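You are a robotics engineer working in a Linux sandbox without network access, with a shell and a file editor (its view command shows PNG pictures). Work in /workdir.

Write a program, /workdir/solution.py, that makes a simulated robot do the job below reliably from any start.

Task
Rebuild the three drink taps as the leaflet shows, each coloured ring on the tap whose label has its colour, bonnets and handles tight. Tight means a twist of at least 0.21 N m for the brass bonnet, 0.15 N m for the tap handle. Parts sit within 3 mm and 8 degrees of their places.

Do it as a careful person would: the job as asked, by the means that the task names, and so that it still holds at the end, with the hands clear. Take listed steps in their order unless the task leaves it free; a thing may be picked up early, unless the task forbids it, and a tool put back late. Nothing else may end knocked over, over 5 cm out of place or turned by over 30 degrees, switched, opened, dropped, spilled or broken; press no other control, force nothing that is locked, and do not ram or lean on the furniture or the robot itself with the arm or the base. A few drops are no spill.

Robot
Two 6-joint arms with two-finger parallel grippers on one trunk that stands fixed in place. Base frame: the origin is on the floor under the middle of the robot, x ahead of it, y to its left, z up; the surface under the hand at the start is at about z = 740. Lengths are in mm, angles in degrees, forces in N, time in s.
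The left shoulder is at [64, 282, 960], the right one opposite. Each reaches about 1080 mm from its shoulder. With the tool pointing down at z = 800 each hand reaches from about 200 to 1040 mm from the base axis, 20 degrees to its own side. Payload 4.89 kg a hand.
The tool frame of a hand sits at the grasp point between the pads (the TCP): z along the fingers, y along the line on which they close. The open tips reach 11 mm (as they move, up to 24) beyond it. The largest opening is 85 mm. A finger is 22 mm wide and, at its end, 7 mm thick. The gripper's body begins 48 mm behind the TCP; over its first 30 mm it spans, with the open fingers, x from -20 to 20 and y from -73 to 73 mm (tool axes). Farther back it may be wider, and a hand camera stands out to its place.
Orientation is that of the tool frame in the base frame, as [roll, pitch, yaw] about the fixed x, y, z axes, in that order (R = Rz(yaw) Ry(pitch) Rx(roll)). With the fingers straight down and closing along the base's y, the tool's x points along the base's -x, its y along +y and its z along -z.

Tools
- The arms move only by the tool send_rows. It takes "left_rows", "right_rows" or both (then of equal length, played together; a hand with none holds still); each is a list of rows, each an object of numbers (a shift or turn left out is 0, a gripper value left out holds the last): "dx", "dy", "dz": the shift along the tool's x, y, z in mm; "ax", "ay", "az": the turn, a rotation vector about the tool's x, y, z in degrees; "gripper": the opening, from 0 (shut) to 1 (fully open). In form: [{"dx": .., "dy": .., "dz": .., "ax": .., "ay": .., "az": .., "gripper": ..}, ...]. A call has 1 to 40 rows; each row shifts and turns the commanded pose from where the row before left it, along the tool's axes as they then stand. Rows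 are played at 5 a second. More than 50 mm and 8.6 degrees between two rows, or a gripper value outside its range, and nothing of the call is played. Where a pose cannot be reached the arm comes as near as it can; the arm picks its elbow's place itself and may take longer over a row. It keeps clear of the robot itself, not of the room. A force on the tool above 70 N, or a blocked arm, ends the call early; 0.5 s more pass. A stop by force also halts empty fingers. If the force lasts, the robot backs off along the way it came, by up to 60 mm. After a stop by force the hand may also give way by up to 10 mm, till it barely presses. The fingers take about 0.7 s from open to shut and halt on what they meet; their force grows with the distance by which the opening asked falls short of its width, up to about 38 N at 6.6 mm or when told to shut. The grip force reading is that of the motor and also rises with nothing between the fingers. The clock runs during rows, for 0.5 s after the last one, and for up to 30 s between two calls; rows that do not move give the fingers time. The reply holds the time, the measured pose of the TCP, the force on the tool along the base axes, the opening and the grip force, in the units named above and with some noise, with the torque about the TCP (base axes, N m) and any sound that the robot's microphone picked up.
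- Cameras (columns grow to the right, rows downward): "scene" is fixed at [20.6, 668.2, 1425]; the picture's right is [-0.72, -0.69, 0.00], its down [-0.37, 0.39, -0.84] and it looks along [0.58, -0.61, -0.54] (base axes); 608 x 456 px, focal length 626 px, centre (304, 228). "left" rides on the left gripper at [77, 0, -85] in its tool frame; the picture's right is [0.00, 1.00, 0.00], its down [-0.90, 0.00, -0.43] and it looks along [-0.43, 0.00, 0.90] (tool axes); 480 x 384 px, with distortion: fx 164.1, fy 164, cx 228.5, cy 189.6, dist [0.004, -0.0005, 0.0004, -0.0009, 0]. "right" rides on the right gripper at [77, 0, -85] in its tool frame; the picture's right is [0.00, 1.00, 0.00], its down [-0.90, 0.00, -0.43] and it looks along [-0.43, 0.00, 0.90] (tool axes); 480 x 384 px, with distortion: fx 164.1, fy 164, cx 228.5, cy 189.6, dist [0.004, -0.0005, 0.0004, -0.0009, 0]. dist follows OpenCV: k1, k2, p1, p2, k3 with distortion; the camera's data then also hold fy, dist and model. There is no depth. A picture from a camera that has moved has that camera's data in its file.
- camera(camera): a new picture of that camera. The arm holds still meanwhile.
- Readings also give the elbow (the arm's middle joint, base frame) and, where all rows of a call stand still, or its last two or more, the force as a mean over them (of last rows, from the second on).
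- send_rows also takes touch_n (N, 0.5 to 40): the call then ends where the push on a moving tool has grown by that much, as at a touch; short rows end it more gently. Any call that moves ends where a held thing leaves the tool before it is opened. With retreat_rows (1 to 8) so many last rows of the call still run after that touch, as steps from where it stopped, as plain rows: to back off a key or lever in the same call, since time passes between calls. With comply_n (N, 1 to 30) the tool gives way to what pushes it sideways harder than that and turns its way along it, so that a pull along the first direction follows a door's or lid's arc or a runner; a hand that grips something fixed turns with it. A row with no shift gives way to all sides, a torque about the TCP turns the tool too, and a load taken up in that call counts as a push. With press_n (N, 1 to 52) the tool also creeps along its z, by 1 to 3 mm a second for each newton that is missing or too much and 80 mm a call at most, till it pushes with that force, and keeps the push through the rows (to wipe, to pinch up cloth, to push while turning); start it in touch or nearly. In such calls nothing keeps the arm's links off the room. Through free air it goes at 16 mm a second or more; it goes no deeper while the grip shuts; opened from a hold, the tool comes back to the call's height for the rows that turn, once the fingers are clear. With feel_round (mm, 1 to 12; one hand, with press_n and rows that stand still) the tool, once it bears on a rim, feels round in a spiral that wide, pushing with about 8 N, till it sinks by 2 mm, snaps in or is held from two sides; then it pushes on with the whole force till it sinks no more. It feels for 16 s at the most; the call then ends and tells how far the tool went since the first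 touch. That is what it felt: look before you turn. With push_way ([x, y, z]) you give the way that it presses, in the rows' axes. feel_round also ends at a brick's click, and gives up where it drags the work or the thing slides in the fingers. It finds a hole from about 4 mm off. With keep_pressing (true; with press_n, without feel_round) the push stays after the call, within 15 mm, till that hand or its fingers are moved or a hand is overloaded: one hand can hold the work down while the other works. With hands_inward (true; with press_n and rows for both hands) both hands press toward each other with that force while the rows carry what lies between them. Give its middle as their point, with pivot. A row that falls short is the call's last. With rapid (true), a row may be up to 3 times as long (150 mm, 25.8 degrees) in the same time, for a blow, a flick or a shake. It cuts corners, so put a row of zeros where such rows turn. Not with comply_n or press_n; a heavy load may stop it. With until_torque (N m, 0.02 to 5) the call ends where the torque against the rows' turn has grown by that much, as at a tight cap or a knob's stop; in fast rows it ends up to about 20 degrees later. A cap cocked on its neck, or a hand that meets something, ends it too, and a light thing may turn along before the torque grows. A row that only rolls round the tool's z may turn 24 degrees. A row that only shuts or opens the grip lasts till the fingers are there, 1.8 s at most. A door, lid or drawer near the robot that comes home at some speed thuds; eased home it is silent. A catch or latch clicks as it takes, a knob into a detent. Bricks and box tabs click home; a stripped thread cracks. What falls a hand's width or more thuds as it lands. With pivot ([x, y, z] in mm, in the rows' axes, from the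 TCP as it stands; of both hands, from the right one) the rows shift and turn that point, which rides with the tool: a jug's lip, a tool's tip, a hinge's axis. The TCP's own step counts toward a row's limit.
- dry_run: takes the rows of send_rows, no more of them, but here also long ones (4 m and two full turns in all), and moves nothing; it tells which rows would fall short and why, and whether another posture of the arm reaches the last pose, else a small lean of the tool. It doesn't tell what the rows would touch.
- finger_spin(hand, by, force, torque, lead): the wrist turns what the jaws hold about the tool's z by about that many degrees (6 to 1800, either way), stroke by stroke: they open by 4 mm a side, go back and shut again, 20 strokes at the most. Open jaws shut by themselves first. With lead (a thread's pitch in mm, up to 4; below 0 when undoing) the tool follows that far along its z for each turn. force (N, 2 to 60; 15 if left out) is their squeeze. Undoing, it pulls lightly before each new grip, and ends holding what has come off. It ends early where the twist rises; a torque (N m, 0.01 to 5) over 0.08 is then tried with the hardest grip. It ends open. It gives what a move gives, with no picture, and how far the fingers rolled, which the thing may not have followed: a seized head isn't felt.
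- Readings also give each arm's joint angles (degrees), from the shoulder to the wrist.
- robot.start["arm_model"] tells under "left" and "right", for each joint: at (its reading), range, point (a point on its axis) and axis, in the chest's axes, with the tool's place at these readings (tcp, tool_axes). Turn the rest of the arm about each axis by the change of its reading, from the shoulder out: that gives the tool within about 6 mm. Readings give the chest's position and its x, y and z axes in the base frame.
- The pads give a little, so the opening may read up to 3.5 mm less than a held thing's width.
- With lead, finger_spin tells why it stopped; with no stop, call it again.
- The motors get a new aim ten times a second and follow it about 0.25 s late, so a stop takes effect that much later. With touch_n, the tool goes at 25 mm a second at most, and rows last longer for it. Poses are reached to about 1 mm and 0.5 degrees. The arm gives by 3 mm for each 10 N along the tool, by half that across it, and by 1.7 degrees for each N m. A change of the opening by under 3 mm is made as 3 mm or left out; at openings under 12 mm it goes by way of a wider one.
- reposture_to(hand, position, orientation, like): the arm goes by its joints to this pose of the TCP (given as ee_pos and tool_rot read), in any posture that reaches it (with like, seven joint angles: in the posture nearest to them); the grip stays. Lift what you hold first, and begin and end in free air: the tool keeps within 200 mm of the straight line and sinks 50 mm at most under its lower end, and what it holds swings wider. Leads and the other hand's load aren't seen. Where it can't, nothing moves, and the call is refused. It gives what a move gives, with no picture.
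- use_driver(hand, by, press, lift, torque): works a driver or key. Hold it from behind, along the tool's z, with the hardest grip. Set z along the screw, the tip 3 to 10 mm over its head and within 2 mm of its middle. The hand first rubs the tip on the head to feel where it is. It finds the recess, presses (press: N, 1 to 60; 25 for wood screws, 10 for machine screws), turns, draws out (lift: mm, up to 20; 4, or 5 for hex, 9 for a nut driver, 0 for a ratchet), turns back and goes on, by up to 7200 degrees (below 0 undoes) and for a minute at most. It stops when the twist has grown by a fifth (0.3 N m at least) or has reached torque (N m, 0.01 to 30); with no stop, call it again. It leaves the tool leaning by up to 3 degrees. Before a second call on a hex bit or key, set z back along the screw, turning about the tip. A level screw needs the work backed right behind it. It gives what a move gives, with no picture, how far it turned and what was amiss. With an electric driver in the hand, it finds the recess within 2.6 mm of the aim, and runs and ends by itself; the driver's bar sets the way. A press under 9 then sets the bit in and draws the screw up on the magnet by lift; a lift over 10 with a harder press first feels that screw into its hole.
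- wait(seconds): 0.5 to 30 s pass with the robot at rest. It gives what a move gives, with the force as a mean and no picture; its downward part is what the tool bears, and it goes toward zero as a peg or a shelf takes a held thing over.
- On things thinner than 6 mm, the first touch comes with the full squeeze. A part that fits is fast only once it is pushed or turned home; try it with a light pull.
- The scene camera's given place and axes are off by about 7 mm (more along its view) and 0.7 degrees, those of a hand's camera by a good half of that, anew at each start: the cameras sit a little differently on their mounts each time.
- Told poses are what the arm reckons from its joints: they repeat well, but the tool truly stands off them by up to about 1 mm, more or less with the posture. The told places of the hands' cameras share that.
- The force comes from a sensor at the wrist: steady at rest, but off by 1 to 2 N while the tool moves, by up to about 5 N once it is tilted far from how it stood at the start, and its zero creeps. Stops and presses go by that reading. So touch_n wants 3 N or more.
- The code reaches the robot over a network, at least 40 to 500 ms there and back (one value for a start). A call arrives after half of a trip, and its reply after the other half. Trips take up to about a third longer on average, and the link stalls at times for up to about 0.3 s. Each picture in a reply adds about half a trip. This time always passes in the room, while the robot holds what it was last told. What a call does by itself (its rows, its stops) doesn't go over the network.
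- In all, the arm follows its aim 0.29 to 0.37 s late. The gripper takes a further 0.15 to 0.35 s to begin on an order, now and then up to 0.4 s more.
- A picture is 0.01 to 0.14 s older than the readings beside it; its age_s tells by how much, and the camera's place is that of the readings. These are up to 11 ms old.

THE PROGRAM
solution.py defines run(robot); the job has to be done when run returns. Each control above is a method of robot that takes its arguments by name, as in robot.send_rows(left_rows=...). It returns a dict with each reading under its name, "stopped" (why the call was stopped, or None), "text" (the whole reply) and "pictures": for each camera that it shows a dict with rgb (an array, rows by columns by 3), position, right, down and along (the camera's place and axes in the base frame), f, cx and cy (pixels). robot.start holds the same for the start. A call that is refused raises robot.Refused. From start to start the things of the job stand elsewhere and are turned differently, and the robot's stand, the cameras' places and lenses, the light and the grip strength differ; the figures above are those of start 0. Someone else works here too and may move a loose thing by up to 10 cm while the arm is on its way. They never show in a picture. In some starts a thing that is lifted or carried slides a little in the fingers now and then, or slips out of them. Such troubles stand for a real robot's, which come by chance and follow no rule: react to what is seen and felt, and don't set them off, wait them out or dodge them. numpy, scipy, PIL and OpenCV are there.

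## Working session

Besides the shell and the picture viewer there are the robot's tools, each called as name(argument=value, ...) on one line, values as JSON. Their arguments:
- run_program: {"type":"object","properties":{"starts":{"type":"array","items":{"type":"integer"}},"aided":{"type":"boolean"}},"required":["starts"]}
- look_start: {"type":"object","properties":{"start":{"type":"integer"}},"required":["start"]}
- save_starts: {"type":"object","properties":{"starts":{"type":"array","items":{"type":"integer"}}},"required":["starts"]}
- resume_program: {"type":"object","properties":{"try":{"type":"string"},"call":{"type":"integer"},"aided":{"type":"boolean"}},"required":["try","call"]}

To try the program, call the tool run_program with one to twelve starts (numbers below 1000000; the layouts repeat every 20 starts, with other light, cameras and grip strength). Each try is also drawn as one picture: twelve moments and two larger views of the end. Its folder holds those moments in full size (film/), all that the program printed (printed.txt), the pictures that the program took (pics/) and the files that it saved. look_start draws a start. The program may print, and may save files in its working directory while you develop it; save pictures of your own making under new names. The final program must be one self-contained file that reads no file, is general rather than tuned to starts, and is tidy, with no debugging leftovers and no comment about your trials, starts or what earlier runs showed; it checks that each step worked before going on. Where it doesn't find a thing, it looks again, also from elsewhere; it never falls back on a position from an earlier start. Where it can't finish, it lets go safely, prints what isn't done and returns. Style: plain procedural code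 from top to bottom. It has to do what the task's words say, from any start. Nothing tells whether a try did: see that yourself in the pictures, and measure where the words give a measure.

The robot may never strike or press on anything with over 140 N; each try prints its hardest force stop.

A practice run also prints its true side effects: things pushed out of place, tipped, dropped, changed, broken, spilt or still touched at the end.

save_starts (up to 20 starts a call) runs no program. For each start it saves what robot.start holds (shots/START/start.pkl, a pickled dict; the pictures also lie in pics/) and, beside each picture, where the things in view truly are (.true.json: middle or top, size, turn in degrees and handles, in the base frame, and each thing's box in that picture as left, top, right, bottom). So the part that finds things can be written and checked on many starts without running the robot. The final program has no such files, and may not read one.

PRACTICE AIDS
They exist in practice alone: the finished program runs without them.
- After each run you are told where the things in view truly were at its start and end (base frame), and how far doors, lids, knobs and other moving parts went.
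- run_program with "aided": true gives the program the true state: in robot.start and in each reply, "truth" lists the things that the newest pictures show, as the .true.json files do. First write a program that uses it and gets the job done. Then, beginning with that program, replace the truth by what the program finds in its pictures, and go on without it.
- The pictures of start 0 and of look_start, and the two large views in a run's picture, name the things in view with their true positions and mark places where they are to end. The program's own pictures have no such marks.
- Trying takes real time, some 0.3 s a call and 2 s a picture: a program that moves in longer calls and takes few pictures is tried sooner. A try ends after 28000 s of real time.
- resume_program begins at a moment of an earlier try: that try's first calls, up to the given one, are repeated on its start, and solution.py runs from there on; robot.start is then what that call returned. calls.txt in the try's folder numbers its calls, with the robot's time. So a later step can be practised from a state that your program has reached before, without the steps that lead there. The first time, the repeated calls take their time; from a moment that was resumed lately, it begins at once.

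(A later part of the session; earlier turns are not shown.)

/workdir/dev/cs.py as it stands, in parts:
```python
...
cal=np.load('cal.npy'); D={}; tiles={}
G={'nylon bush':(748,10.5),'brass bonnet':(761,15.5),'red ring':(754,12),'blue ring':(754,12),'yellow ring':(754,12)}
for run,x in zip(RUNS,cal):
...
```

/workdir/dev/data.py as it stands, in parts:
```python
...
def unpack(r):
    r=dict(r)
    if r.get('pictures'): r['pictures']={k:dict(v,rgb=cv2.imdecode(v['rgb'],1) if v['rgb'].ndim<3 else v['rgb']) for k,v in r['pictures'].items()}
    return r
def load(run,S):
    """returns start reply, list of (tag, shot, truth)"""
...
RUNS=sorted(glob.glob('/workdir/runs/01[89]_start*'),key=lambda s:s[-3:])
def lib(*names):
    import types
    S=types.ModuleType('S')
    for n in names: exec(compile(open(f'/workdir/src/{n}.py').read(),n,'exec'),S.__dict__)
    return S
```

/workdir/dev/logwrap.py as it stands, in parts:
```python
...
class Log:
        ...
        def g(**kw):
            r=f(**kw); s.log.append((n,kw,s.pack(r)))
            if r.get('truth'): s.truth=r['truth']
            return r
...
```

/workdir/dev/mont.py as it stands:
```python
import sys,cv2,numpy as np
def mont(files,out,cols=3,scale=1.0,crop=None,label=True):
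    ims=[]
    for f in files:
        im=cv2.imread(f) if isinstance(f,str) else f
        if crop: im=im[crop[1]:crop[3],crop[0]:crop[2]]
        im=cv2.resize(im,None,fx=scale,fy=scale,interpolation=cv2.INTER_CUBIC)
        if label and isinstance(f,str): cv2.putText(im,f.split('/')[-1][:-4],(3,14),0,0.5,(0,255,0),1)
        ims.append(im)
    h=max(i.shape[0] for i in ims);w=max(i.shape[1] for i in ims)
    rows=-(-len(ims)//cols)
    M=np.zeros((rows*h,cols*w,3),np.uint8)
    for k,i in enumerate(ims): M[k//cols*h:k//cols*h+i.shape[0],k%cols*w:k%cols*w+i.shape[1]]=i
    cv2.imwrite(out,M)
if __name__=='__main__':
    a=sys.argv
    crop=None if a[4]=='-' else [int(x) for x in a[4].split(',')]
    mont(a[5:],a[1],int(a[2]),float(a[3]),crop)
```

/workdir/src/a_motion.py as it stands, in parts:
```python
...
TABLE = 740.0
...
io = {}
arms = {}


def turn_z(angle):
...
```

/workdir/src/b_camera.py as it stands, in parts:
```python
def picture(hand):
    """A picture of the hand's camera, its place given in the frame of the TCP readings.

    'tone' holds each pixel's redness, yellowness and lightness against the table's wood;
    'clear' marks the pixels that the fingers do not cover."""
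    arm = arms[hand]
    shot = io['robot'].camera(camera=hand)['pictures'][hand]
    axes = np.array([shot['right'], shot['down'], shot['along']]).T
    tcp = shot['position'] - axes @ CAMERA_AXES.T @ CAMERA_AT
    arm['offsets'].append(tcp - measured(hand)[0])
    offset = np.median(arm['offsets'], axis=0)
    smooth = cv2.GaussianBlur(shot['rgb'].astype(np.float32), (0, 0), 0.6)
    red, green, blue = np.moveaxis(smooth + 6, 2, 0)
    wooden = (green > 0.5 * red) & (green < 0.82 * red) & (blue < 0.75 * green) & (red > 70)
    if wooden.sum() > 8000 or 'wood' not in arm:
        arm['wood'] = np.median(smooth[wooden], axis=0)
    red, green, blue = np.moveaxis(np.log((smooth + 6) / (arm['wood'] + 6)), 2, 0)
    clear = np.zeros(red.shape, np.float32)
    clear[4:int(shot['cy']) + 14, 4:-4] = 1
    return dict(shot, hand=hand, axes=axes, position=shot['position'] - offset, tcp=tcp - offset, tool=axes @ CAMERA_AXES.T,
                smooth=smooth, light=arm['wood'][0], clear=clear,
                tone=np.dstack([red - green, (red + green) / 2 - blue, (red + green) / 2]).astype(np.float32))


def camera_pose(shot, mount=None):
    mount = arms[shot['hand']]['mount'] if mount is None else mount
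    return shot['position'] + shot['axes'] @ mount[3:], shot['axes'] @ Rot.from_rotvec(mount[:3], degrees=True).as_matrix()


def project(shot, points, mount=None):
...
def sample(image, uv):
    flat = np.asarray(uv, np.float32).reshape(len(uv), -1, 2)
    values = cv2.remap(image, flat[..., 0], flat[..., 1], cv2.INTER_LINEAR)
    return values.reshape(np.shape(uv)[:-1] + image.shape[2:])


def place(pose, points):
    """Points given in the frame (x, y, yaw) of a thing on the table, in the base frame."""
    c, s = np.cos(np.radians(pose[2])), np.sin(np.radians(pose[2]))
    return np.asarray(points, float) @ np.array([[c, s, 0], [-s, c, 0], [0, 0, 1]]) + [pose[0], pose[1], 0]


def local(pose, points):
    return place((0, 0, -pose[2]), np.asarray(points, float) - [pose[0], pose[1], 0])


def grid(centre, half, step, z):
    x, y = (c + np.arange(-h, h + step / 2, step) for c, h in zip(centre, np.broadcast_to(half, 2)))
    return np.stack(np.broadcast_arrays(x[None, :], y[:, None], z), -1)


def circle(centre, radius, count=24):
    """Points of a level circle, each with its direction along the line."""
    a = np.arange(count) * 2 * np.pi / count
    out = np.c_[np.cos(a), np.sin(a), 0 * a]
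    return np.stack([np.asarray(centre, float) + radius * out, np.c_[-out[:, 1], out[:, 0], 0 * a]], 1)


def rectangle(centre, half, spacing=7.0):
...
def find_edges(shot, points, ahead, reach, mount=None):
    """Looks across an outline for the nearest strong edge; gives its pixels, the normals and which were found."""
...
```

View /workdir/v/m.png

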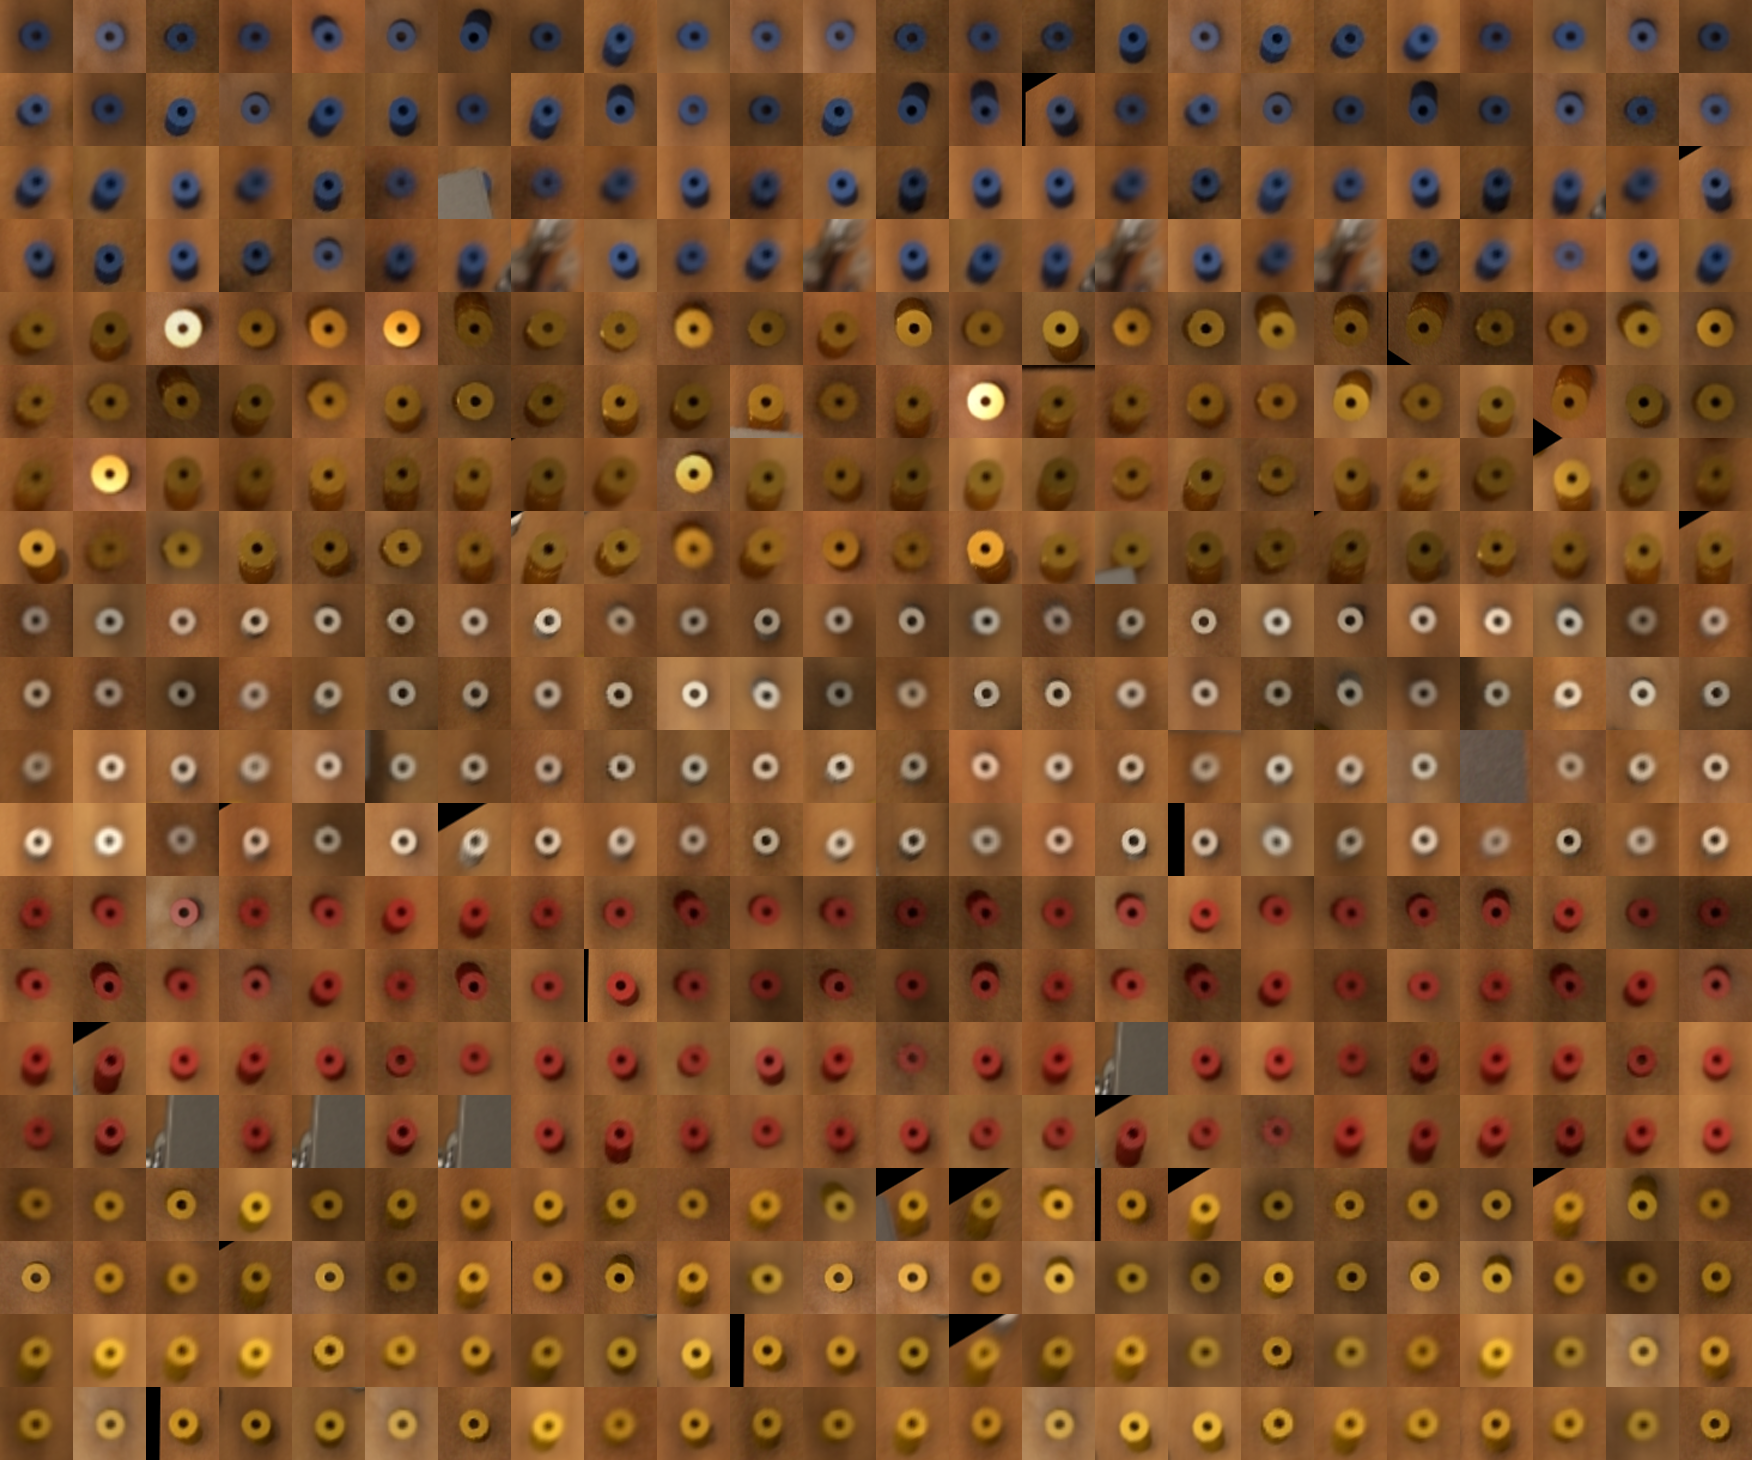

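```bash
cd /workdir && cat > src/c_find.py <<'EOF'


def ramp(value, low, high):
    return np.clip((value - low) / (high - low), 0, 1)


def looks(tone, what):
    """How much a tone looks like a material or colour, from 0 to 1."""
    red, yellow, light = np.moveaxis(tone, -1, 0)
    if what == 'wood':
        return ramp(abs(red + 0.03), 0.2, 0.13) * ramp(abs(yellow + 0.08), 0.4, 0.28) * ramp(light, -0.9, -0.7)
    if what == 'red':
        return ramp(red, 0.08, 0.22)
    if what == 'blue':
        return ramp(red, -0.36, -0.44) * ramp(yellow, -0.75, -0.9)
    if what == 'yellow':
        return ramp(yellow, 0.12, 0.3) * ramp(red, 0.03, -0.02)
    grey = ramp(red, -0.15, -0.22) * ramp(yellow, -0.35, -0.5)
    return grey * (ramp(light, -0.15, -0.3) if what == 'dark' else ramp(light, -0.25, -0.05))


def layers(shots, z, *materials):
    """For each picture, a map of the table at height z: where the materials show, and where it sees at all."""
    spots = grid(*AREA, MAP_STEP, z)
    found, seen = [], []
    for shot in shots:
        uv = project(shot, spots)
        seen.append(sample(shot['clear'], uv))
        found.append(sum(sample(looks(shot['tone'], what), uv) for what in materials) * seen[-1])
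    return np.array(found), np.array(seen)


def usual(shots, z, *materials):
    found, seen = layers(shots, z, *materials)
    return found.sum(0) / np.maximum(seen.sum(0), 1)


def best_pose(patches, yaws):
    """The pose at which rectangles (map, centres, half size) of a thing's own frame cover the most of their maps."""
    size = max(np.hypot(*(np.abs(centres).max(0) + half)) for _, centres, half in patches)
    around = grid((0, 0), np.ceil(size / MAP_STEP) * MAP_STEP, MAP_STEP, 0)
    best = (-np.inf, None)
    for yaw in yaws:
        spots, score = local((0, 0, yaw), around)[..., :2], 0
        for layer, centres, half in patches:
            kernel = sum(ramp(abs(spots - centre) - half, MAP_STEP / 2, -MAP_STEP / 2).prod(-1) for centre in centres)
            score = score + cv2.filter2D(layer.astype(np.float32), -1, kernel / kernel.sum(), borderType=cv2.BORDER_CONSTANT)
        if score.max() > best[0]:
            row, column = np.unravel_index(score.argmax(), score.shape)
            best = (score.max(), np.r_[grid(*AREA, MAP_STEP, 0)[row, column, :2], yaw])
    return best


def rough_head(shots):
    labels, wood = usual(shots, LABEL_Z, *COLOURS), layers(shots, TABLE, 'wood')[0].max(0)
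    steel = usual(shots, LABEL_Z, 'dark', 'pale')
    score, pose = best_pose([(2 * labels, [(x, LABEL_Y) for x in TAP_X], LABEL_HALF),
                             (0.4 * wood, [(0, LABEL_Y - 30)], (140, 10)), (0.4 * steel, [(0, 0)], (140, 30))], range(0, 360, 3))
    return pose if score > 1.0 else None, score


def rough_rack(shots):
    dark, wood = usual(shots, RACK_Z, 'dark'), layers(shots, TABLE, 'wood')[0].max(0)
    x, y = RACK_HALF
    score, pose = best_pose([(2 * dark, [(0, 0)], RACK_HALF), (0.5 * wood, [(-x - 20, 0), (x + 20, 0)], (12, y)),
                             (0.5 * wood, [(0, -y - 20), (0, y + 20)], (x, 12))], range(0, 180, 4))
    return pose if score > 2.2 else None, score


def rough_leaflet(shots):
    """Middle of the leaflet's lower edge; its x axis points to the back."""
    wood = layers(shots, TABLE, 'wood')[0].max(0)
    paper = usual(shots, TABLE, 'pale') * (1 - wood)
    score, pose = best_pose([(paper, [(15, 0)], (15, LEAFLET_HALF)), (wood, [(-15, 0)], (15, LEAFLET_HALF))], range(-30, 31, 2))
    return pose if score > 1.3 else None, score


def fit_outline(shots, pose, outline, reaches, calibrate=()):
    """Lays an outline on the pictures' edges. Gives its pose, the share of it that fits and the camera's mount,
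    of which the entries named in calibrate are fitted along."""
    mount, calibrate = arms[shots[0]['hand']]['mount'].copy(), list(calibrate)
    values = np.r_[pose, mount[calibrate]]
    for reach in reaches:
        points, ahead = place(values, outline[:, 0]), place(values, outline[:, 0] + 0.1 * outline[:, 1])
        edges = [find_edges(shot, points, ahead, reach, mount) for shot in shots]
        if sum(found.sum() for _, _, found, _ in edges) < 8:
            return np.array(pose, float), 0.0, mount
        start = values

        def misses(v):
            mount[calibrate] = v[3:]
            spots = place(v, outline[:, 0])
            return np.concatenate([((project(shot, spots, mount) - uv) * normal).sum(1)[found]
                                   for shot, (uv, normal, found, _) in zip(shots, edges)] + [0.01 * (v - start)])

        values = least_squares(misses, start, loss='cauchy', f_scale=0.15 * reach, xtol=1e-5).x
    close = (abs(misses(values)[:-len(values)]) < 0.6).sum()
    return values[:3], close / max(sum(clear.sum() for _, _, _, clear in edges), 1), mount
EOF
cat > /tmp/p.py <<'EOF'
s=open('/workdir/src/a_motion.py').read()
s=s.replace('''
io = {}''','''
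AREA = ((680.0, 50.0), (440.0, 620.0))
MAP_STEP = 5.0
COLOURS = ('blue', 'red', 'yellow')
TAP_X = (-90.0, 0.0, 90.0)
NECK_Z = 852.0
LABEL_Y, LABEL_Z, LABEL_HALF = -47.1, 752.2, (36.9, 11.9)
RACK_Z, RACK_HALF = 762.0, (55.0, 85.0)
LEAFLET_HALF = 210.0

io = {}''')
open('/workdir/src/a_motion.py','w').write(s)
EOF
python /tmp/p.py; cd dev; cat > t1.py <<'EOF'
from data import *
import time
S=lib('a_motion','b_camera','c_find'); globals().update({k:v for k,v in S.__dict__.items() if not k.startswith('__')})
cal=np.load('cal.npy'); np.set_printoptions(precision=1,suppress=True,linewidth=200); ims=[]; out={}
for run,x in zip(RUNS,cal):
    st,P=load(run,S); V=[s for t,s,_ in P if t=='survey']; t0=time.time()
    T=[t for _,_,T in P for t in T]
    h,sh=rough_head(V); r,sr=rough_rack(V); l,sl=rough_leaflet(V)
    Q=[[t for t in T if 'lever' in t['name'] or 'handle' in t['name']] for _,_,T in P]; Q=[q for q in Q if len(q)==6][0]
    rc=np.r_[np.mean([t['centre'][:2] for t in Q],0),[t for t in Q if 'lever' in t['name']][0]['yaw']]
    d=lambda a,b,m=360: None if a is None else np.r_[a[:2]-b[:2],(a[2]-b[2]+m/2)%m-m/2]
    print(run[-3:],d(h,x[6:9]),round(sh,2),'|',d(r,rc,180),round(sr,2),'|',l,round(sl,2),round(time.time()-t0,1))
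    out[run]=(h,r,l,rc)
    im=np.dstack([usual(V,762,'dark'),layers(V,740,'wood')[0].max(0)*.5,usual(V,752,*COLOURS)]); ims.append((im.transpose(1,0,2)[::-1,::-1]*255).clip(0,255).astype(np.uint8).copy())
pickle.dump(out,open('rough.pkl','wb'))
mont(ims,'/workdir/v/m.png',5,1.5)
EOF
python t1.py
```

```text
100 [ 2.2 -1.6 -0.7] 1.89 | [1.3 0.7 1. ] 2.79 | [785.  10.   0.] 1.79 1.5
101 [ 0.6 -3.   0.9] 1.85 | [ 1.  -4.8 -2. ] 2.85 | [ 880. -100.   -2.] 1.88 1.5
102 [-5.8  3.8 -0.4] 1.92 | [-4.2 -5.8  2. ] 2.8 | [ 780. -155.    0.] 1.83 1.5
103 [ 3.4 -1.4  0.6] 1.91 | [ 2.5 -1.5  1. ] 2.8 | [ 780. -155.   -2.] 1.87 1.5
104 [-1.1  2.2 -1.2] 1.9 | [-0.7 -2.5  0. ] 2.69 | [ 775. -180.    2.] 1.89 1.5
106 [-2.1  2.2  0.8] 1.9 | [-2.8  7.2  1. ] 2.77 | [ 775. -140.    0.] 1.82 1.5
108 [ 0.   3.9 -0.5] 1.66 | [-2.3  4.5 -1. ] 2.78 | [ 785. -135.   -2.] 1.88 1.5
110 [-0.1 -0.3 -0.2] 1.8 | [-2.  1. -2.] 2.68 | [830. -90.  -2.] 1.82 1.5
111 [1.2 1.1 0.9] 1.85 | [-2.2 -3.2  3. ] 2.84 | [875. -65.   4.] 1.85 1.5
112 [-0.6 -2.3  0.4] 1.78 | [ 1.  -8.7  0. ] 2.7 | [ 780. -125.   -2.] 1.87 1.5
113 [-3.9  1.5 -0.2] 1.8 | [-9.3  0.5 -1. ] 2.84 | [ 875. -245.    0.] 1.46 1.5
116 [-2.1  1.8  1.7] 1.86 | [0.8 4.7 1. ] 2.82 | [880. -55.  -2.] 1.89 1.5
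118 [-0.6 -2.  -0.5] 1.98 | [-1.3 -5.7  0. ] 2.74 | [780. -60.   0.] 1.83 1.4
119 [-0.1  1.3 -0.3] 1.9 | [1.3 6.7 4. ] 2.81 | [830.  65.   0.] 1.87 1.3
```

View /workdir/v/m.png

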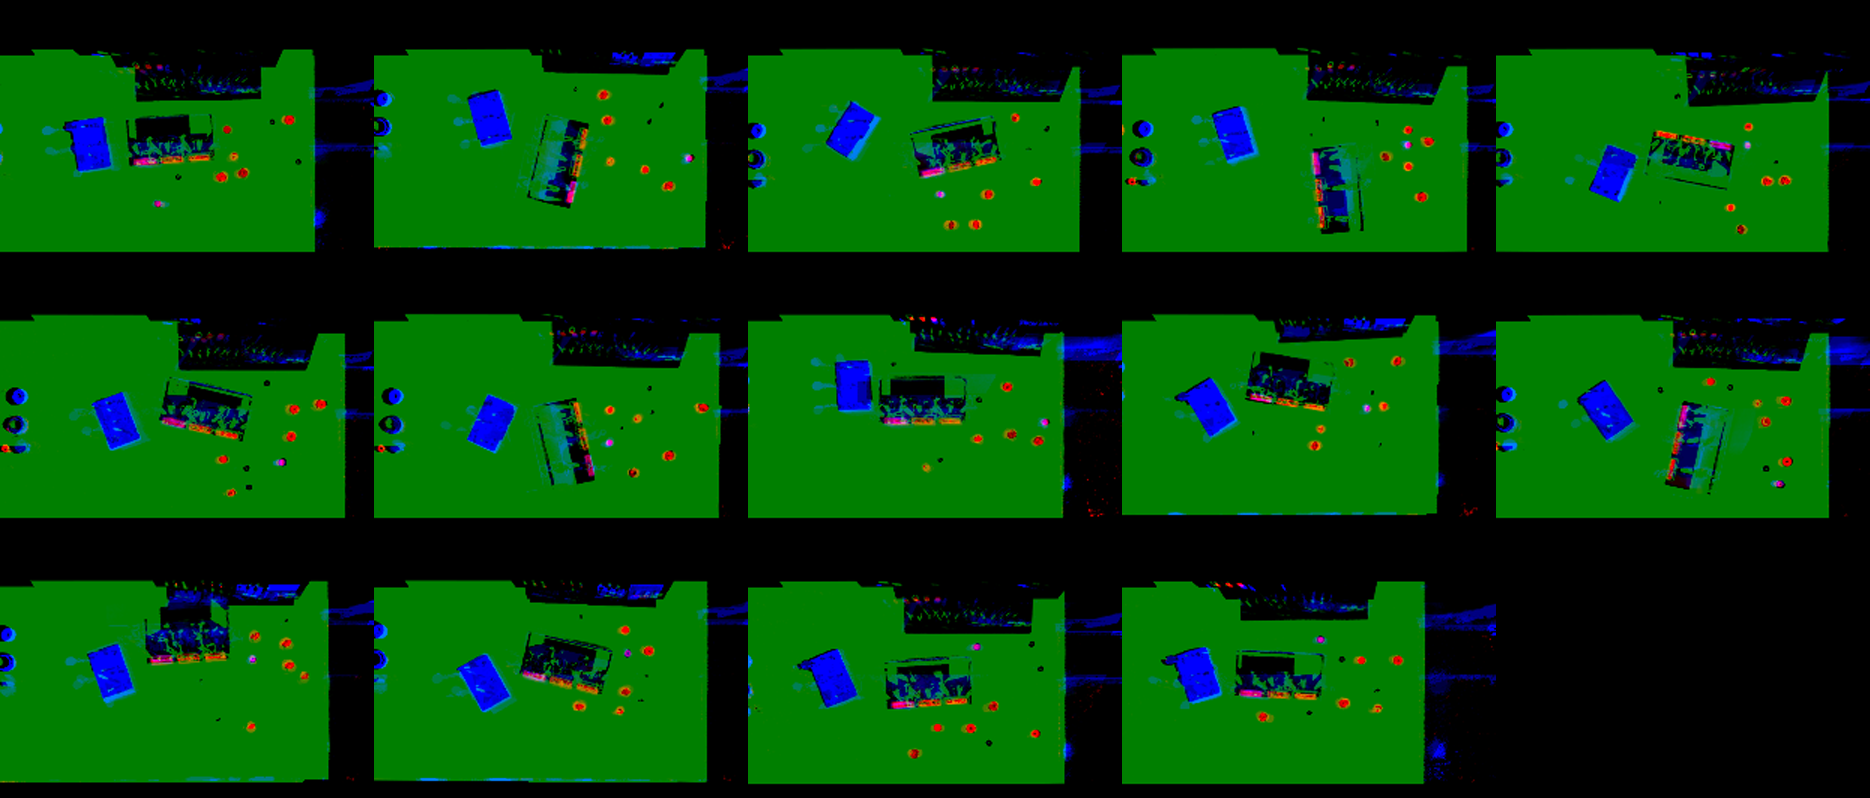

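```bash
cd /workdir/dev && python -c "
from data import *
ims=[]
for r in ('003','006','007','009','010','011'):
    try: log=pickle.load(open(f'/workdir/runs/{r}_start0/log.pkl','rb'))
    except Exception as e: print(r,e); continue
    for i,(n,kw,rep) in enumerate(log):
        if n=='camera' and kw['camera']=='left' and rep['left_width']<49 and not (r=='003' and i<90):
            im=unpack(rep)['pictures']['left']['rgb'][:,:,::-1][80:320,108:348].copy()
            cv2.putText(im,f'{r}:{i} w{rep[\"left_width\"]:.0f} z{rep[\"left_ee_pos\"][2]:.0f}',(2,12),0,.45,(0,255,0),1); ims.append(im)
print(len(ims)); mont(ims[:42],'/workdir/v/m.png',7,1.15)
"
```

```text
Traceback (most recent call last):
  File "<string>", line 8, in <module>
    if n=='camera' and kw['camera']=='left' and rep['left_width']<49 and not (r=='003' and i<90):
                                                ~~~^^^^^^^^^^^^^^
KeyError: 'left_width'
```

View /workdir/v/m.png

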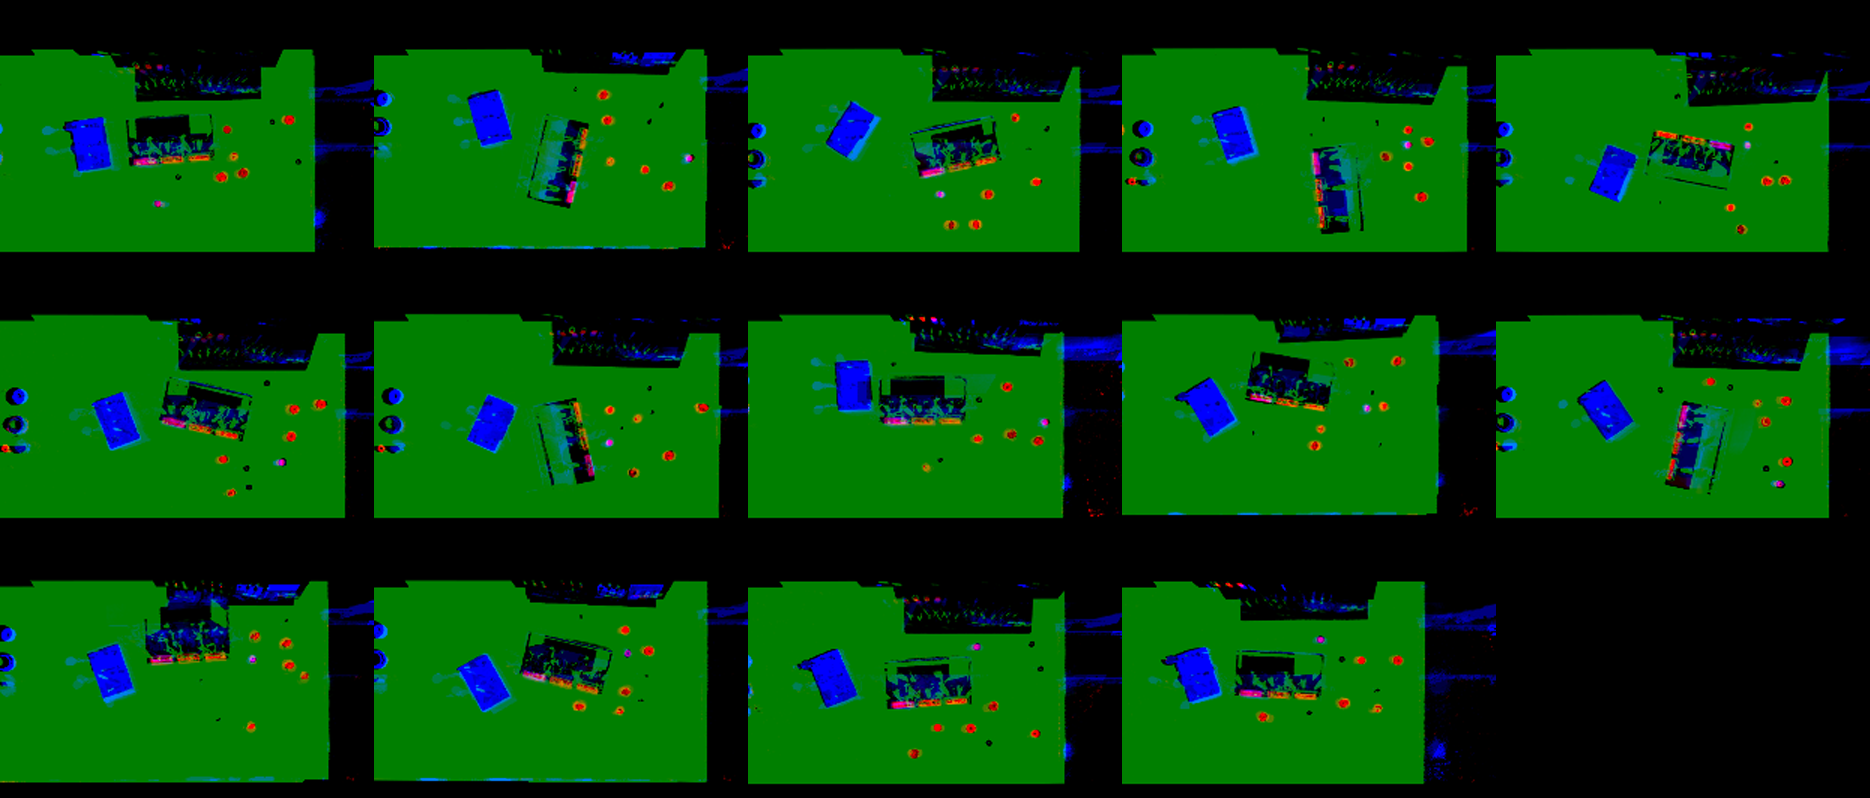

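```bash
cd /workdir/dev && python -c "
from data import *
ims=[]
for r in ('003','006','007','009'):
    log=pickle.load(open(f'/workdir/runs/{r}_start0/log.pkl','rb')); last=log[0][2]
    for i,(n,kw,rep) in enumerate(log):
        if 'left_width' in rep: last=rep
        if n=='camera' and kw['camera']=='left' and last['left_width']<52 and not (r=='003' and i<90):
            im=unpack(rep)['pictures']['left']['rgb'][:,:,::-1][80:320,108:348].copy()
            cv2.putText(im,f'{r}:{i} w{last[\"left_width\"]:.0f} z{last[\"left_ee_pos\"][2]:.0f}',(2,12),0,.45,(0,255,0),1); ims.append(im)
print(len(ims)); mont(ims[:49],'/workdir/v/m.png',7,1.15)
"
```

```text
85
```

View /workdir/v/m.png

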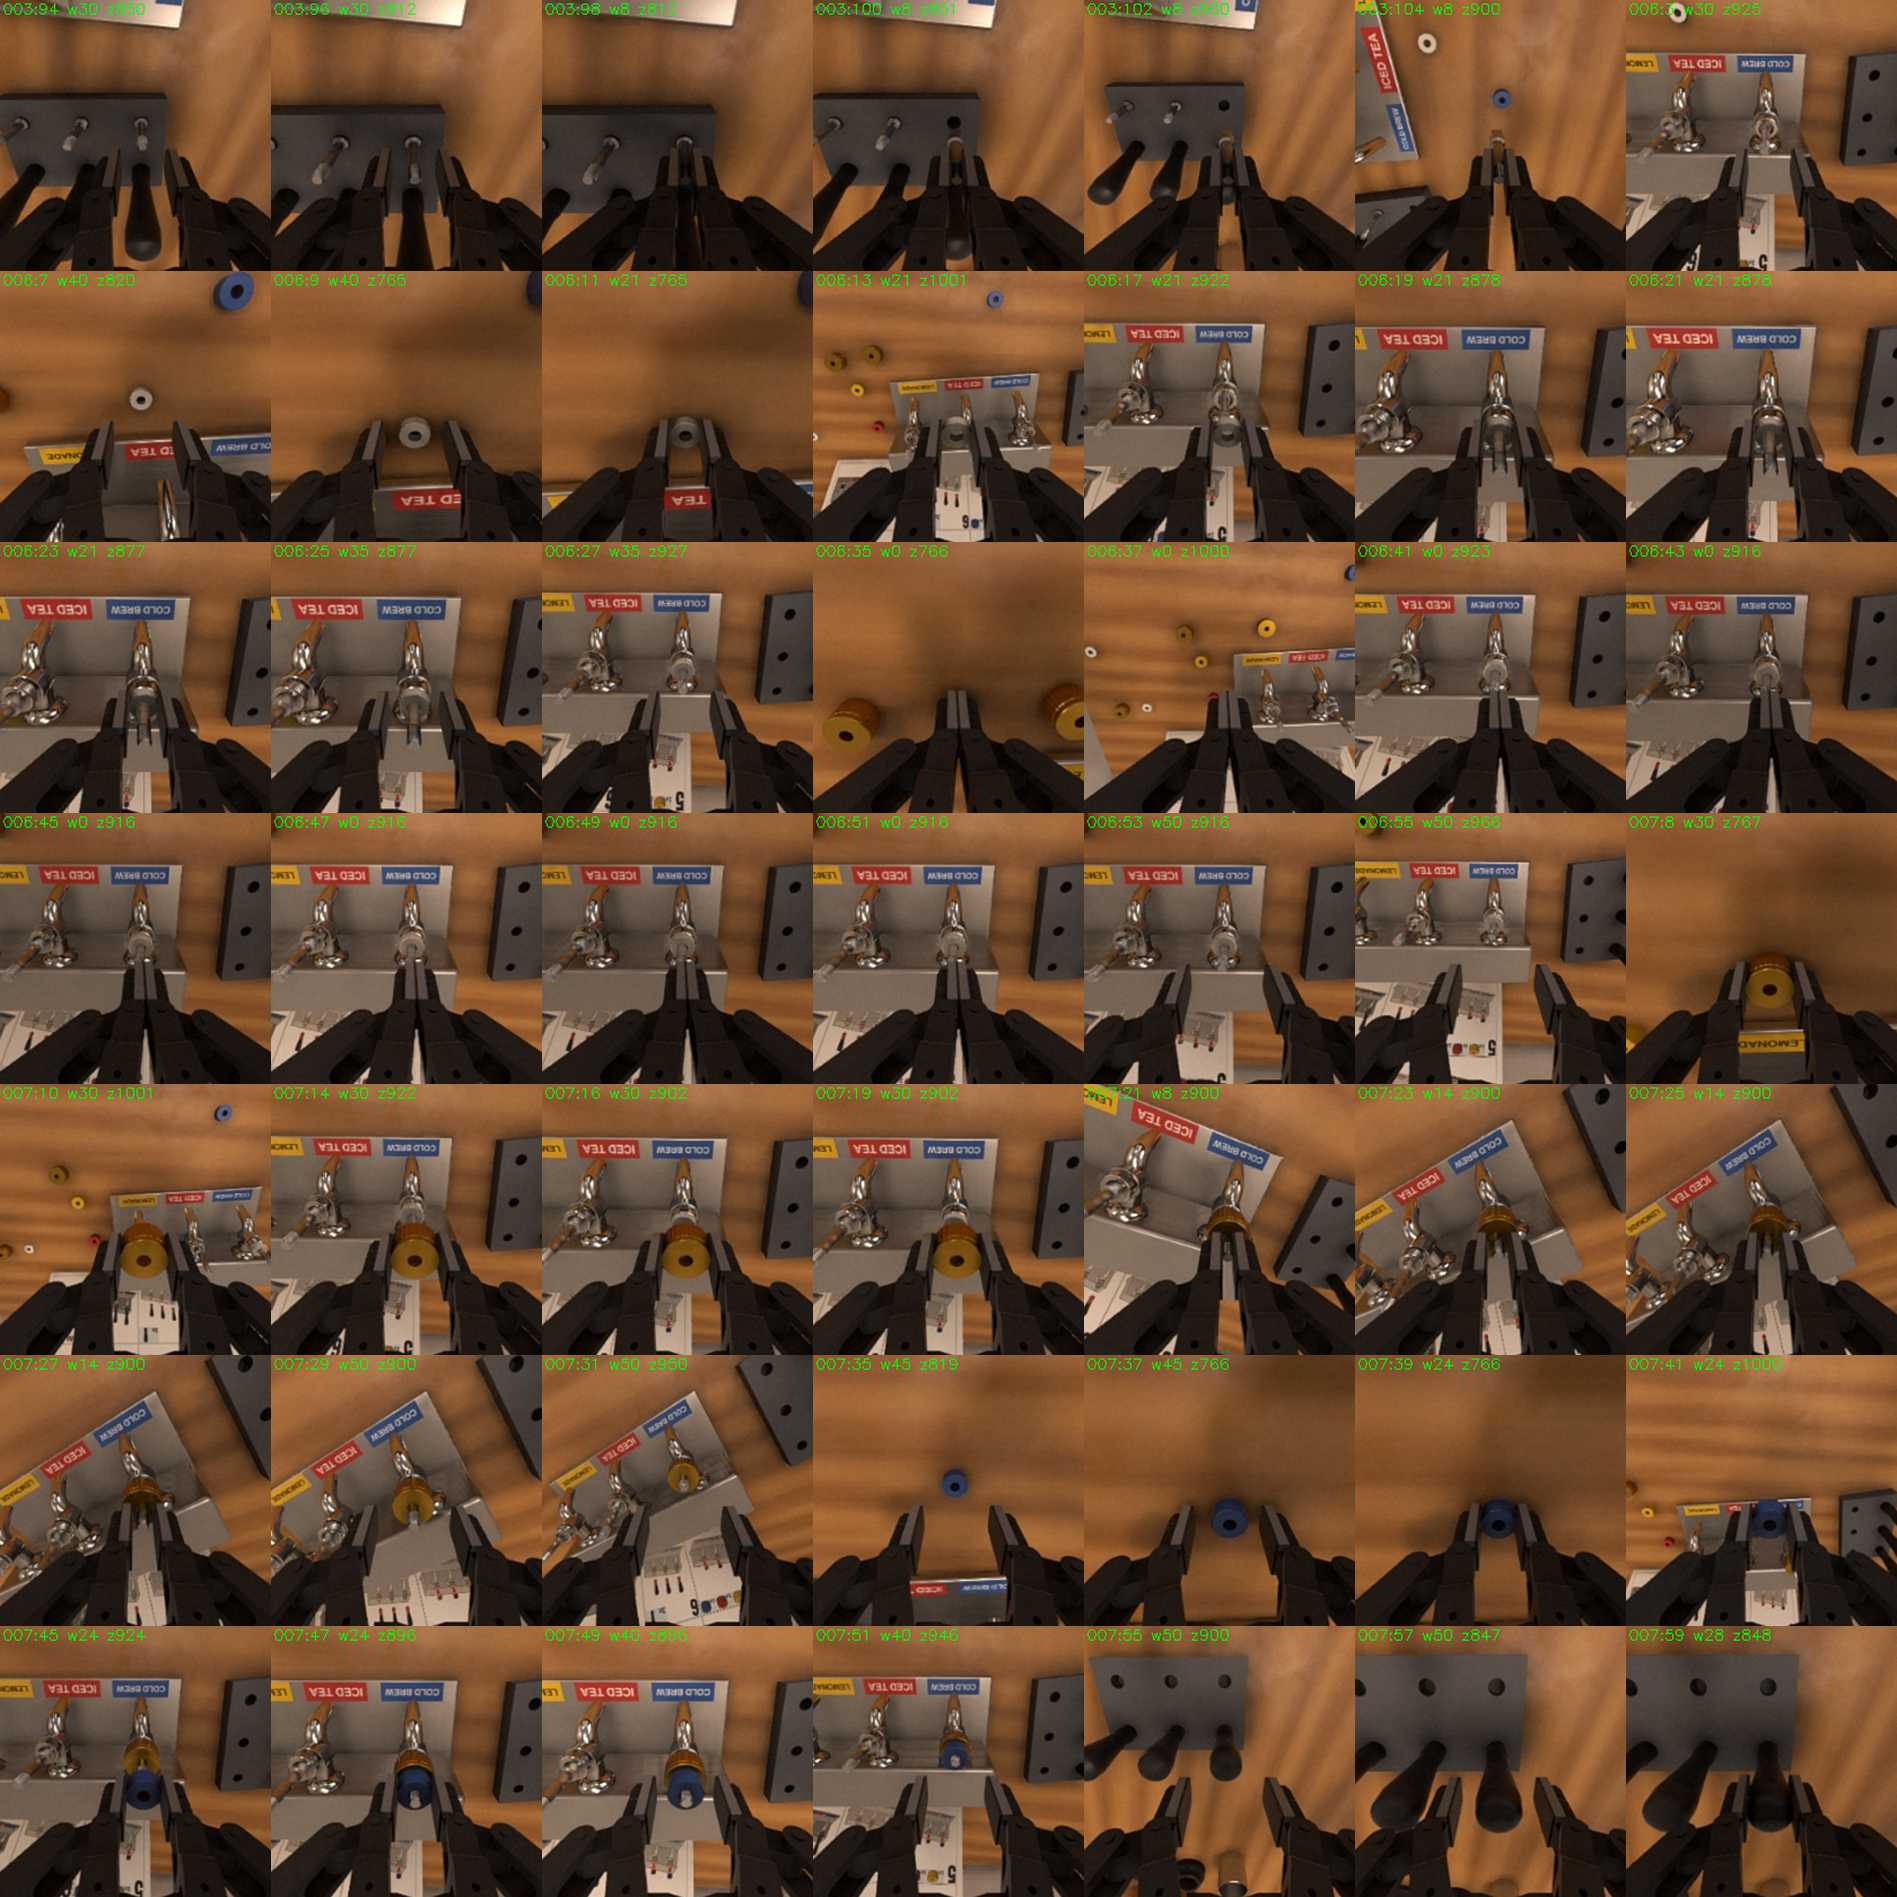

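```bash
cd /workdir && python - <<'EOF'
s=open('src/c_find.py').read()
s=s.replace('''    score, pose = best_pose([(paper, [(15, 0)], (15, LEAFLET_HALF)), (wood, [(-15, 0)], (15, LEAFLET_HALF))], range(-30, 31, 2))
    return pose if score > 1.3 else None, score''','''    score, pose = best_pose([(paper, [(15, 0)], (15, LEAFLET_HALF)), (wood, [(-15, 0)], (15, LEAFLET_HALF)),
                             (0.5 * wood, [(15, -LEAFLET_HALF - 30), (15, LEAFLET_HALF + 30)], (15, 30))], range(-30, 31, 2))
    return pose if score > 1.5 else None, score''')
s+='''

def head_outline(necks):
    lines = [rectangle((x, LABEL_Y, LABEL_Z), LABEL_HALF) for x in TAP_X]
    return np.concatenate(lines + [circle((x, 0, NECK_Z), r) for x in TAP_X for r in NECK_RADII if necks])


def clearance(points):
    """Distance of each point from the head, the rack and the leaflet; below zero inside them."""
    points = np.asarray(points, float)
    room = np.full(points.shape[:-1], np.inf)
    for name, low, high in BLOCKS:
        if name in world:
            spots = local(world[name], points)
            if name == 'leaflet':
                spots[..., 0] = 0.8 * (spots[..., 0] - LEAFLET_LEAN * (spots[..., 2] - TABLE))
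            beyond = np.maximum(np.array(low) - spots, spots - np.array(high))
            room = np.minimum(room, np.linalg.norm(np.maximum(beyond, 0), axis=-1) + np.minimum(beyond.max(-1), 0))
    return room


def in_sight(shot, point, margin):
    centre = camera_pose(shot)[0]
    rim = project(shot, circle(point, 16, 8)[:, 0])
    return sample(shot['clear'], rim).min() > 0.99 and clearance(np.linspace(point, centre, 60)).min() > margin


def part_match(shot, near, shape, span):
    """Best place within span for a round top with a hole: its score, its middle and the top's tone."""
    height, radius = SHAPES[shape]
    spots = grid(near[:2], span, span / 6, near[2] + height).reshape(-1, 1, 3)
    hole, inner, outer, beyond = (sample(shot['tone'], project(shot, spots + circle((0, 0, 0), r, 16)[:, 0]))
                                  for r in (2, 7, radius - 2.2, radius + 2.5))
    top = (inner + outer).mean(1) / 2
    rim = np.minimum(np.linalg.norm((outer - beyond) * TONE_WEIGHT, axis=2), 0.6).mean(1)
    mottle = np.linalg.norm((np.concatenate([inner, outer], 1) - top[:, None]) * TONE_WEIGHT, axis=2).mean(1)
    score = rim + 0.5 * np.minimum(top[:, 2] - hole[..., 2].mean(1), 0.8) - mottle
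    best = score.argmax()
    return score[best], spots[best, 0], top[best]


def find_parts(shot):
    """The bushes, bonnets and rings that stand on the table in a picture."""
    eye = camera_pose(shot)[0]
    spots = grid(*AREA, 2.5, TABLE + 13)
    uv = project(shot, spots)
    tone = sample(shot['tone'], uv)
    ground = (cv2.medianBlur(np.clip(tone * 80 + 128, 0, 255).astype(np.uint8), 31) - 128.0) / 80
    odd = cv2.GaussianBlur(np.linalg.norm((tone - ground) * TONE_WEIGHT, axis=2), (0, 0), 2.5)
    peaks = (odd == cv2.dilate(odd, np.ones((11, 11)))) & (odd > 0.25) & (looks(ground, 'wood') > 0.2)
    peaks &= (sample(shot['clear'], uv) > 0.99) & (np.linalg.norm(spots - eye, axis=2) < SIGHT)
    parts = []
    for spot, below in zip(spots[peaks], ground[peaks]):
        if not in_sight(shot, spot, -3):
            continue
        fits = []
        for shape, (height, _) in SHAPES.items():
            near = eye + (spot - eye) * (eye[2] - TABLE - height) / (eye[2] - spot[2])
            score, middle, top = part_match(shot, (*near[:2], TABLE), shape, 12)
            score, middle, top = part_match(shot, (*middle[:2], TABLE), shape, 2)
            red, yellow, light = top - below
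            colour = ('red' if red > 0.25 else 'blue' if red < -0.25 and yellow < -0.6 and light < 0.05 else
                      'yellow' if yellow > 0.2 else 'white' if light > 0.12 and red < -0.08 else None)
            if colour in {'bush': ('white',), 'bonnet': ('yellow', 'white'), 'ring': COLOURS}[shape]:
                fits.append(dict(shape=shape, kind=colour + ' ring' if shape == 'ring' else shape, at=middle[:2], score=score,
                                 range=np.linalg.norm(middle - eye)))
        best = max(fits, key=lambda fit: fit['score'], default=None)
        if best and best['score'] > 0.12:
            parts.append(best)
    parts.sort(key=lambda part: -part['score'])
    return [part for i, part in enumerate(parts) if all(np.hypot(*(part['at'] - other['at'])) > 20 for other in parts[:i])]


def exact_middle(shot, shape, near, foot=TABLE):
    height, radius = SHAPES[shape]
    outline = np.concatenate([circle((0, 0, foot + height), r) for r in (HOLE_RADIUS, radius)])
    pose, share, _ = fit_outline([shot], (*near, 0), outline, (1.5, 1.2))
    return pose[:2], share
'''
open('src/c_find.py','w').write(s)
s=open('src/a_motion.py').read()
s=s.replace('''NECK_Z = 852.0
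''','''NECK_Z, NECK_RADII = 852.0, (11.05, 6.8)
''').replace('''LEAFLET_HALF = 210.0
''','''LEAFLET_HALF, LEAFLET_LEAN = 210.0, 0.6
BLOCKS = (('head', (-146, -62, 730), (146, 101, 753)), ('head', (-146, 38, 730), (146, 101, 847)),
          ('head', (-106, -52, 730), (106, 40, 815)), ('head', (-107, -17, 730), (107, 40, 895)),
          ('rack', (-56, -86, 730), (56, 86, 763)), ('rack', (24, -66, 730), (36, 66, 810)),
          ('rack', (-46, -76, 730), (-14, 76, 858)), ('leaflet', (0, -225, 730), (200, 225, 1010)))
SHAPES = {'bush': (8.0, 10.5), 'ring': (14.0, 12.0), 'bonnet': (21.0, 15.4)}
HOLE_RADIUS = 4.5
TONE_WEIGHT = np.array([2.0, 1.2, 1.0])
SIGHT = 620.0
''').replace('arms = {}\n','arms = {}\nworld = {}\n')
open('src/a_motion.py','w').write(s)
EOF
cd dev; python t1.py | cut -d'|' -f3 | tr '\n' ' '; cat > t2.py <<'EOF'
from data import *
import time
S=lib('a_motion','b_camera','c_find'); globals().update({k:v for k,v in S.__dict__.items() if not k.startswith('__')})
cal=np.load('cal.npy'); np.set_printoptions(precision=2,suppress=True,linewidth=200); R=pickle.load(open('rough.pkl','rb'))
N={'nylon bush':'bush','brass bonnet':'bonnet','red ring':'red ring','blue ring':'blue ring','yellow ring':'yellow ring'}
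good=[];bad=[];miss=[];ims=[];ex={}; t0=time.time(); n=0
for run,x in zip(RUNS,cal):
    st,P=load(run,S); arms['left']['mount']=x[:6]
    world.update(head=x[6:9],rack=R[run][3],leaflet=R[run][2])
    for i,(tag,s,T) in enumerate(P):
        if tag=='park': continue
        F=find_parts(s); n+=1
        T=[(N[t['name']],np.array(t['centre'][:2])) for t in T if t['name'] in N]
        def tile(c,txt):
            im=sample(s['rgb'],project(s,grid(c,45,.75,754)))[:,:,::-1].copy(); cv2.putText(im,txt,(1,10),0,.35,(0,255,0)); cv2.putText(im,f'{run[-3:]}:{i} {tag}',(1,116),0,.35,(0,255,0)); ims.append(im)
        for f in F:
            m=[(k,c) for k,c in T if np.hypot(*(c-f['at']))<14]
            if m and m[0][0]==f['kind']:
                good.append((f['score'],f['range']))
                if s['hand']=='left' and tag in('hover','near') and np.hypot(*(f['at']-s['tcp'][:2]))<10:
                    e,sh=exact_middle(s,f['shape'],f['at']); ex.setdefault((tag,f['shape']),[]).append(np.r_[f['at']-m[0][1],e-m[0][1],sh])
            elif f['at'][1]<480: bad.append((run[-3:],i,f['kind'],m[0][0] if m else None,round(float(f['score']),2),int(f['range']),f['at'])); tile(f['at'],'BAD '+f['kind']+' %.2f'%f['score'])
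        for k,c in T:
            p=np.r_[c,753]
            if in_sight(s,p,10) and np.linalg.norm(p-s['position'])<520 and not any(np.hypot(*(c-f['at']))<14 for f in F): miss.append((run[-3:],i,k,int(np.linalg.norm(p-s['position'])))); tile(c,'MISS '+k)
print((time.time()-t0)/n,len(good),np.percentile([g[0] for g in good],[0,1,5,50]),len(bad),len(miss))
for k,v in ex.items(): v=np.array(v); print(k,len(v),v.mean(0),v.std(0),abs(v).max(0),v[:,4].min())
if ims: mont(ims[:120],'/workdir/v/m.png',15)
EOF
python t2.py
```

```text
 [785.  10.   0.] 2.29 1.5  [ 875. -100.   -2.] 2.37 1.4  [ 780. -155.    0.] 2.3 1.4  [ 780. -155.   -2.] 2.35 1.4  [ 775. -175.    2.] 2.31 1.4  [ 775. -140.    0.] 2.28 1.4  [ 785. -135.   -2.] 2.37 1.3  [830. -90.  -2.] 2.31 1.3  [875. -60.   2.] 2.33 1.4  [ 780. -130.   -2.] 2.34 1.4  [ 870. -100.    2.] 1.82 1.4  [880. -55.  -2.] 2.35 1.4  [780. -60.   0.] 2.32 1.4  [830.  65.   0.] 2.36 1.4 0.07347034074926889 1235 [0.15 0.4  0.62 0.9 ] 636 134
('hover', 'ring') 29 [-0.26  0.01  0.03  0.    0.91] [0.56 0.49 0.57 0.49 0.1 ] [1.29 1.16 1.13 1.01 1.  ] 0.6458333333333334
('hover', 'bush') 25 [-0.17  0.08  0.01  0.11  0.84] [0.51 0.45 0.56 0.45 0.13] [1.06 1.01 0.99 0.97 1.  ] 0.5208333333333334
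('hover', 'bonnet') 26 [-0.05 -0.17 -0.01 -0.23  0.87] [0.49 0.47 0.53 0.43 0.13] [1.14 1.39 1.41 0.94 1.  ] 0.5208333333333334
('near', 'bonnet') 8 [-0.86  0.07 -0.12  0.1   0.88] [1.   0.27 0.36 0.23 0.1 ] [2.83 0.49 0.7  0.46 1.  ] 0.675
('near', 'bush') 7 [-0.04  0.11 -0.01  0.01  0.83] [0.48 0.19 0.53 0.24 0.12] [0.68 0.35 0.88 0.38 1.  ] 0.625
('near', 'ring') 4 [-0.37  0.01 -0.   -0.06  0.86] [0.68 0.63 0.52 0.61 0.11] [1.31 0.97 0.83 0.8  1.  ] 0.717391304347826
```

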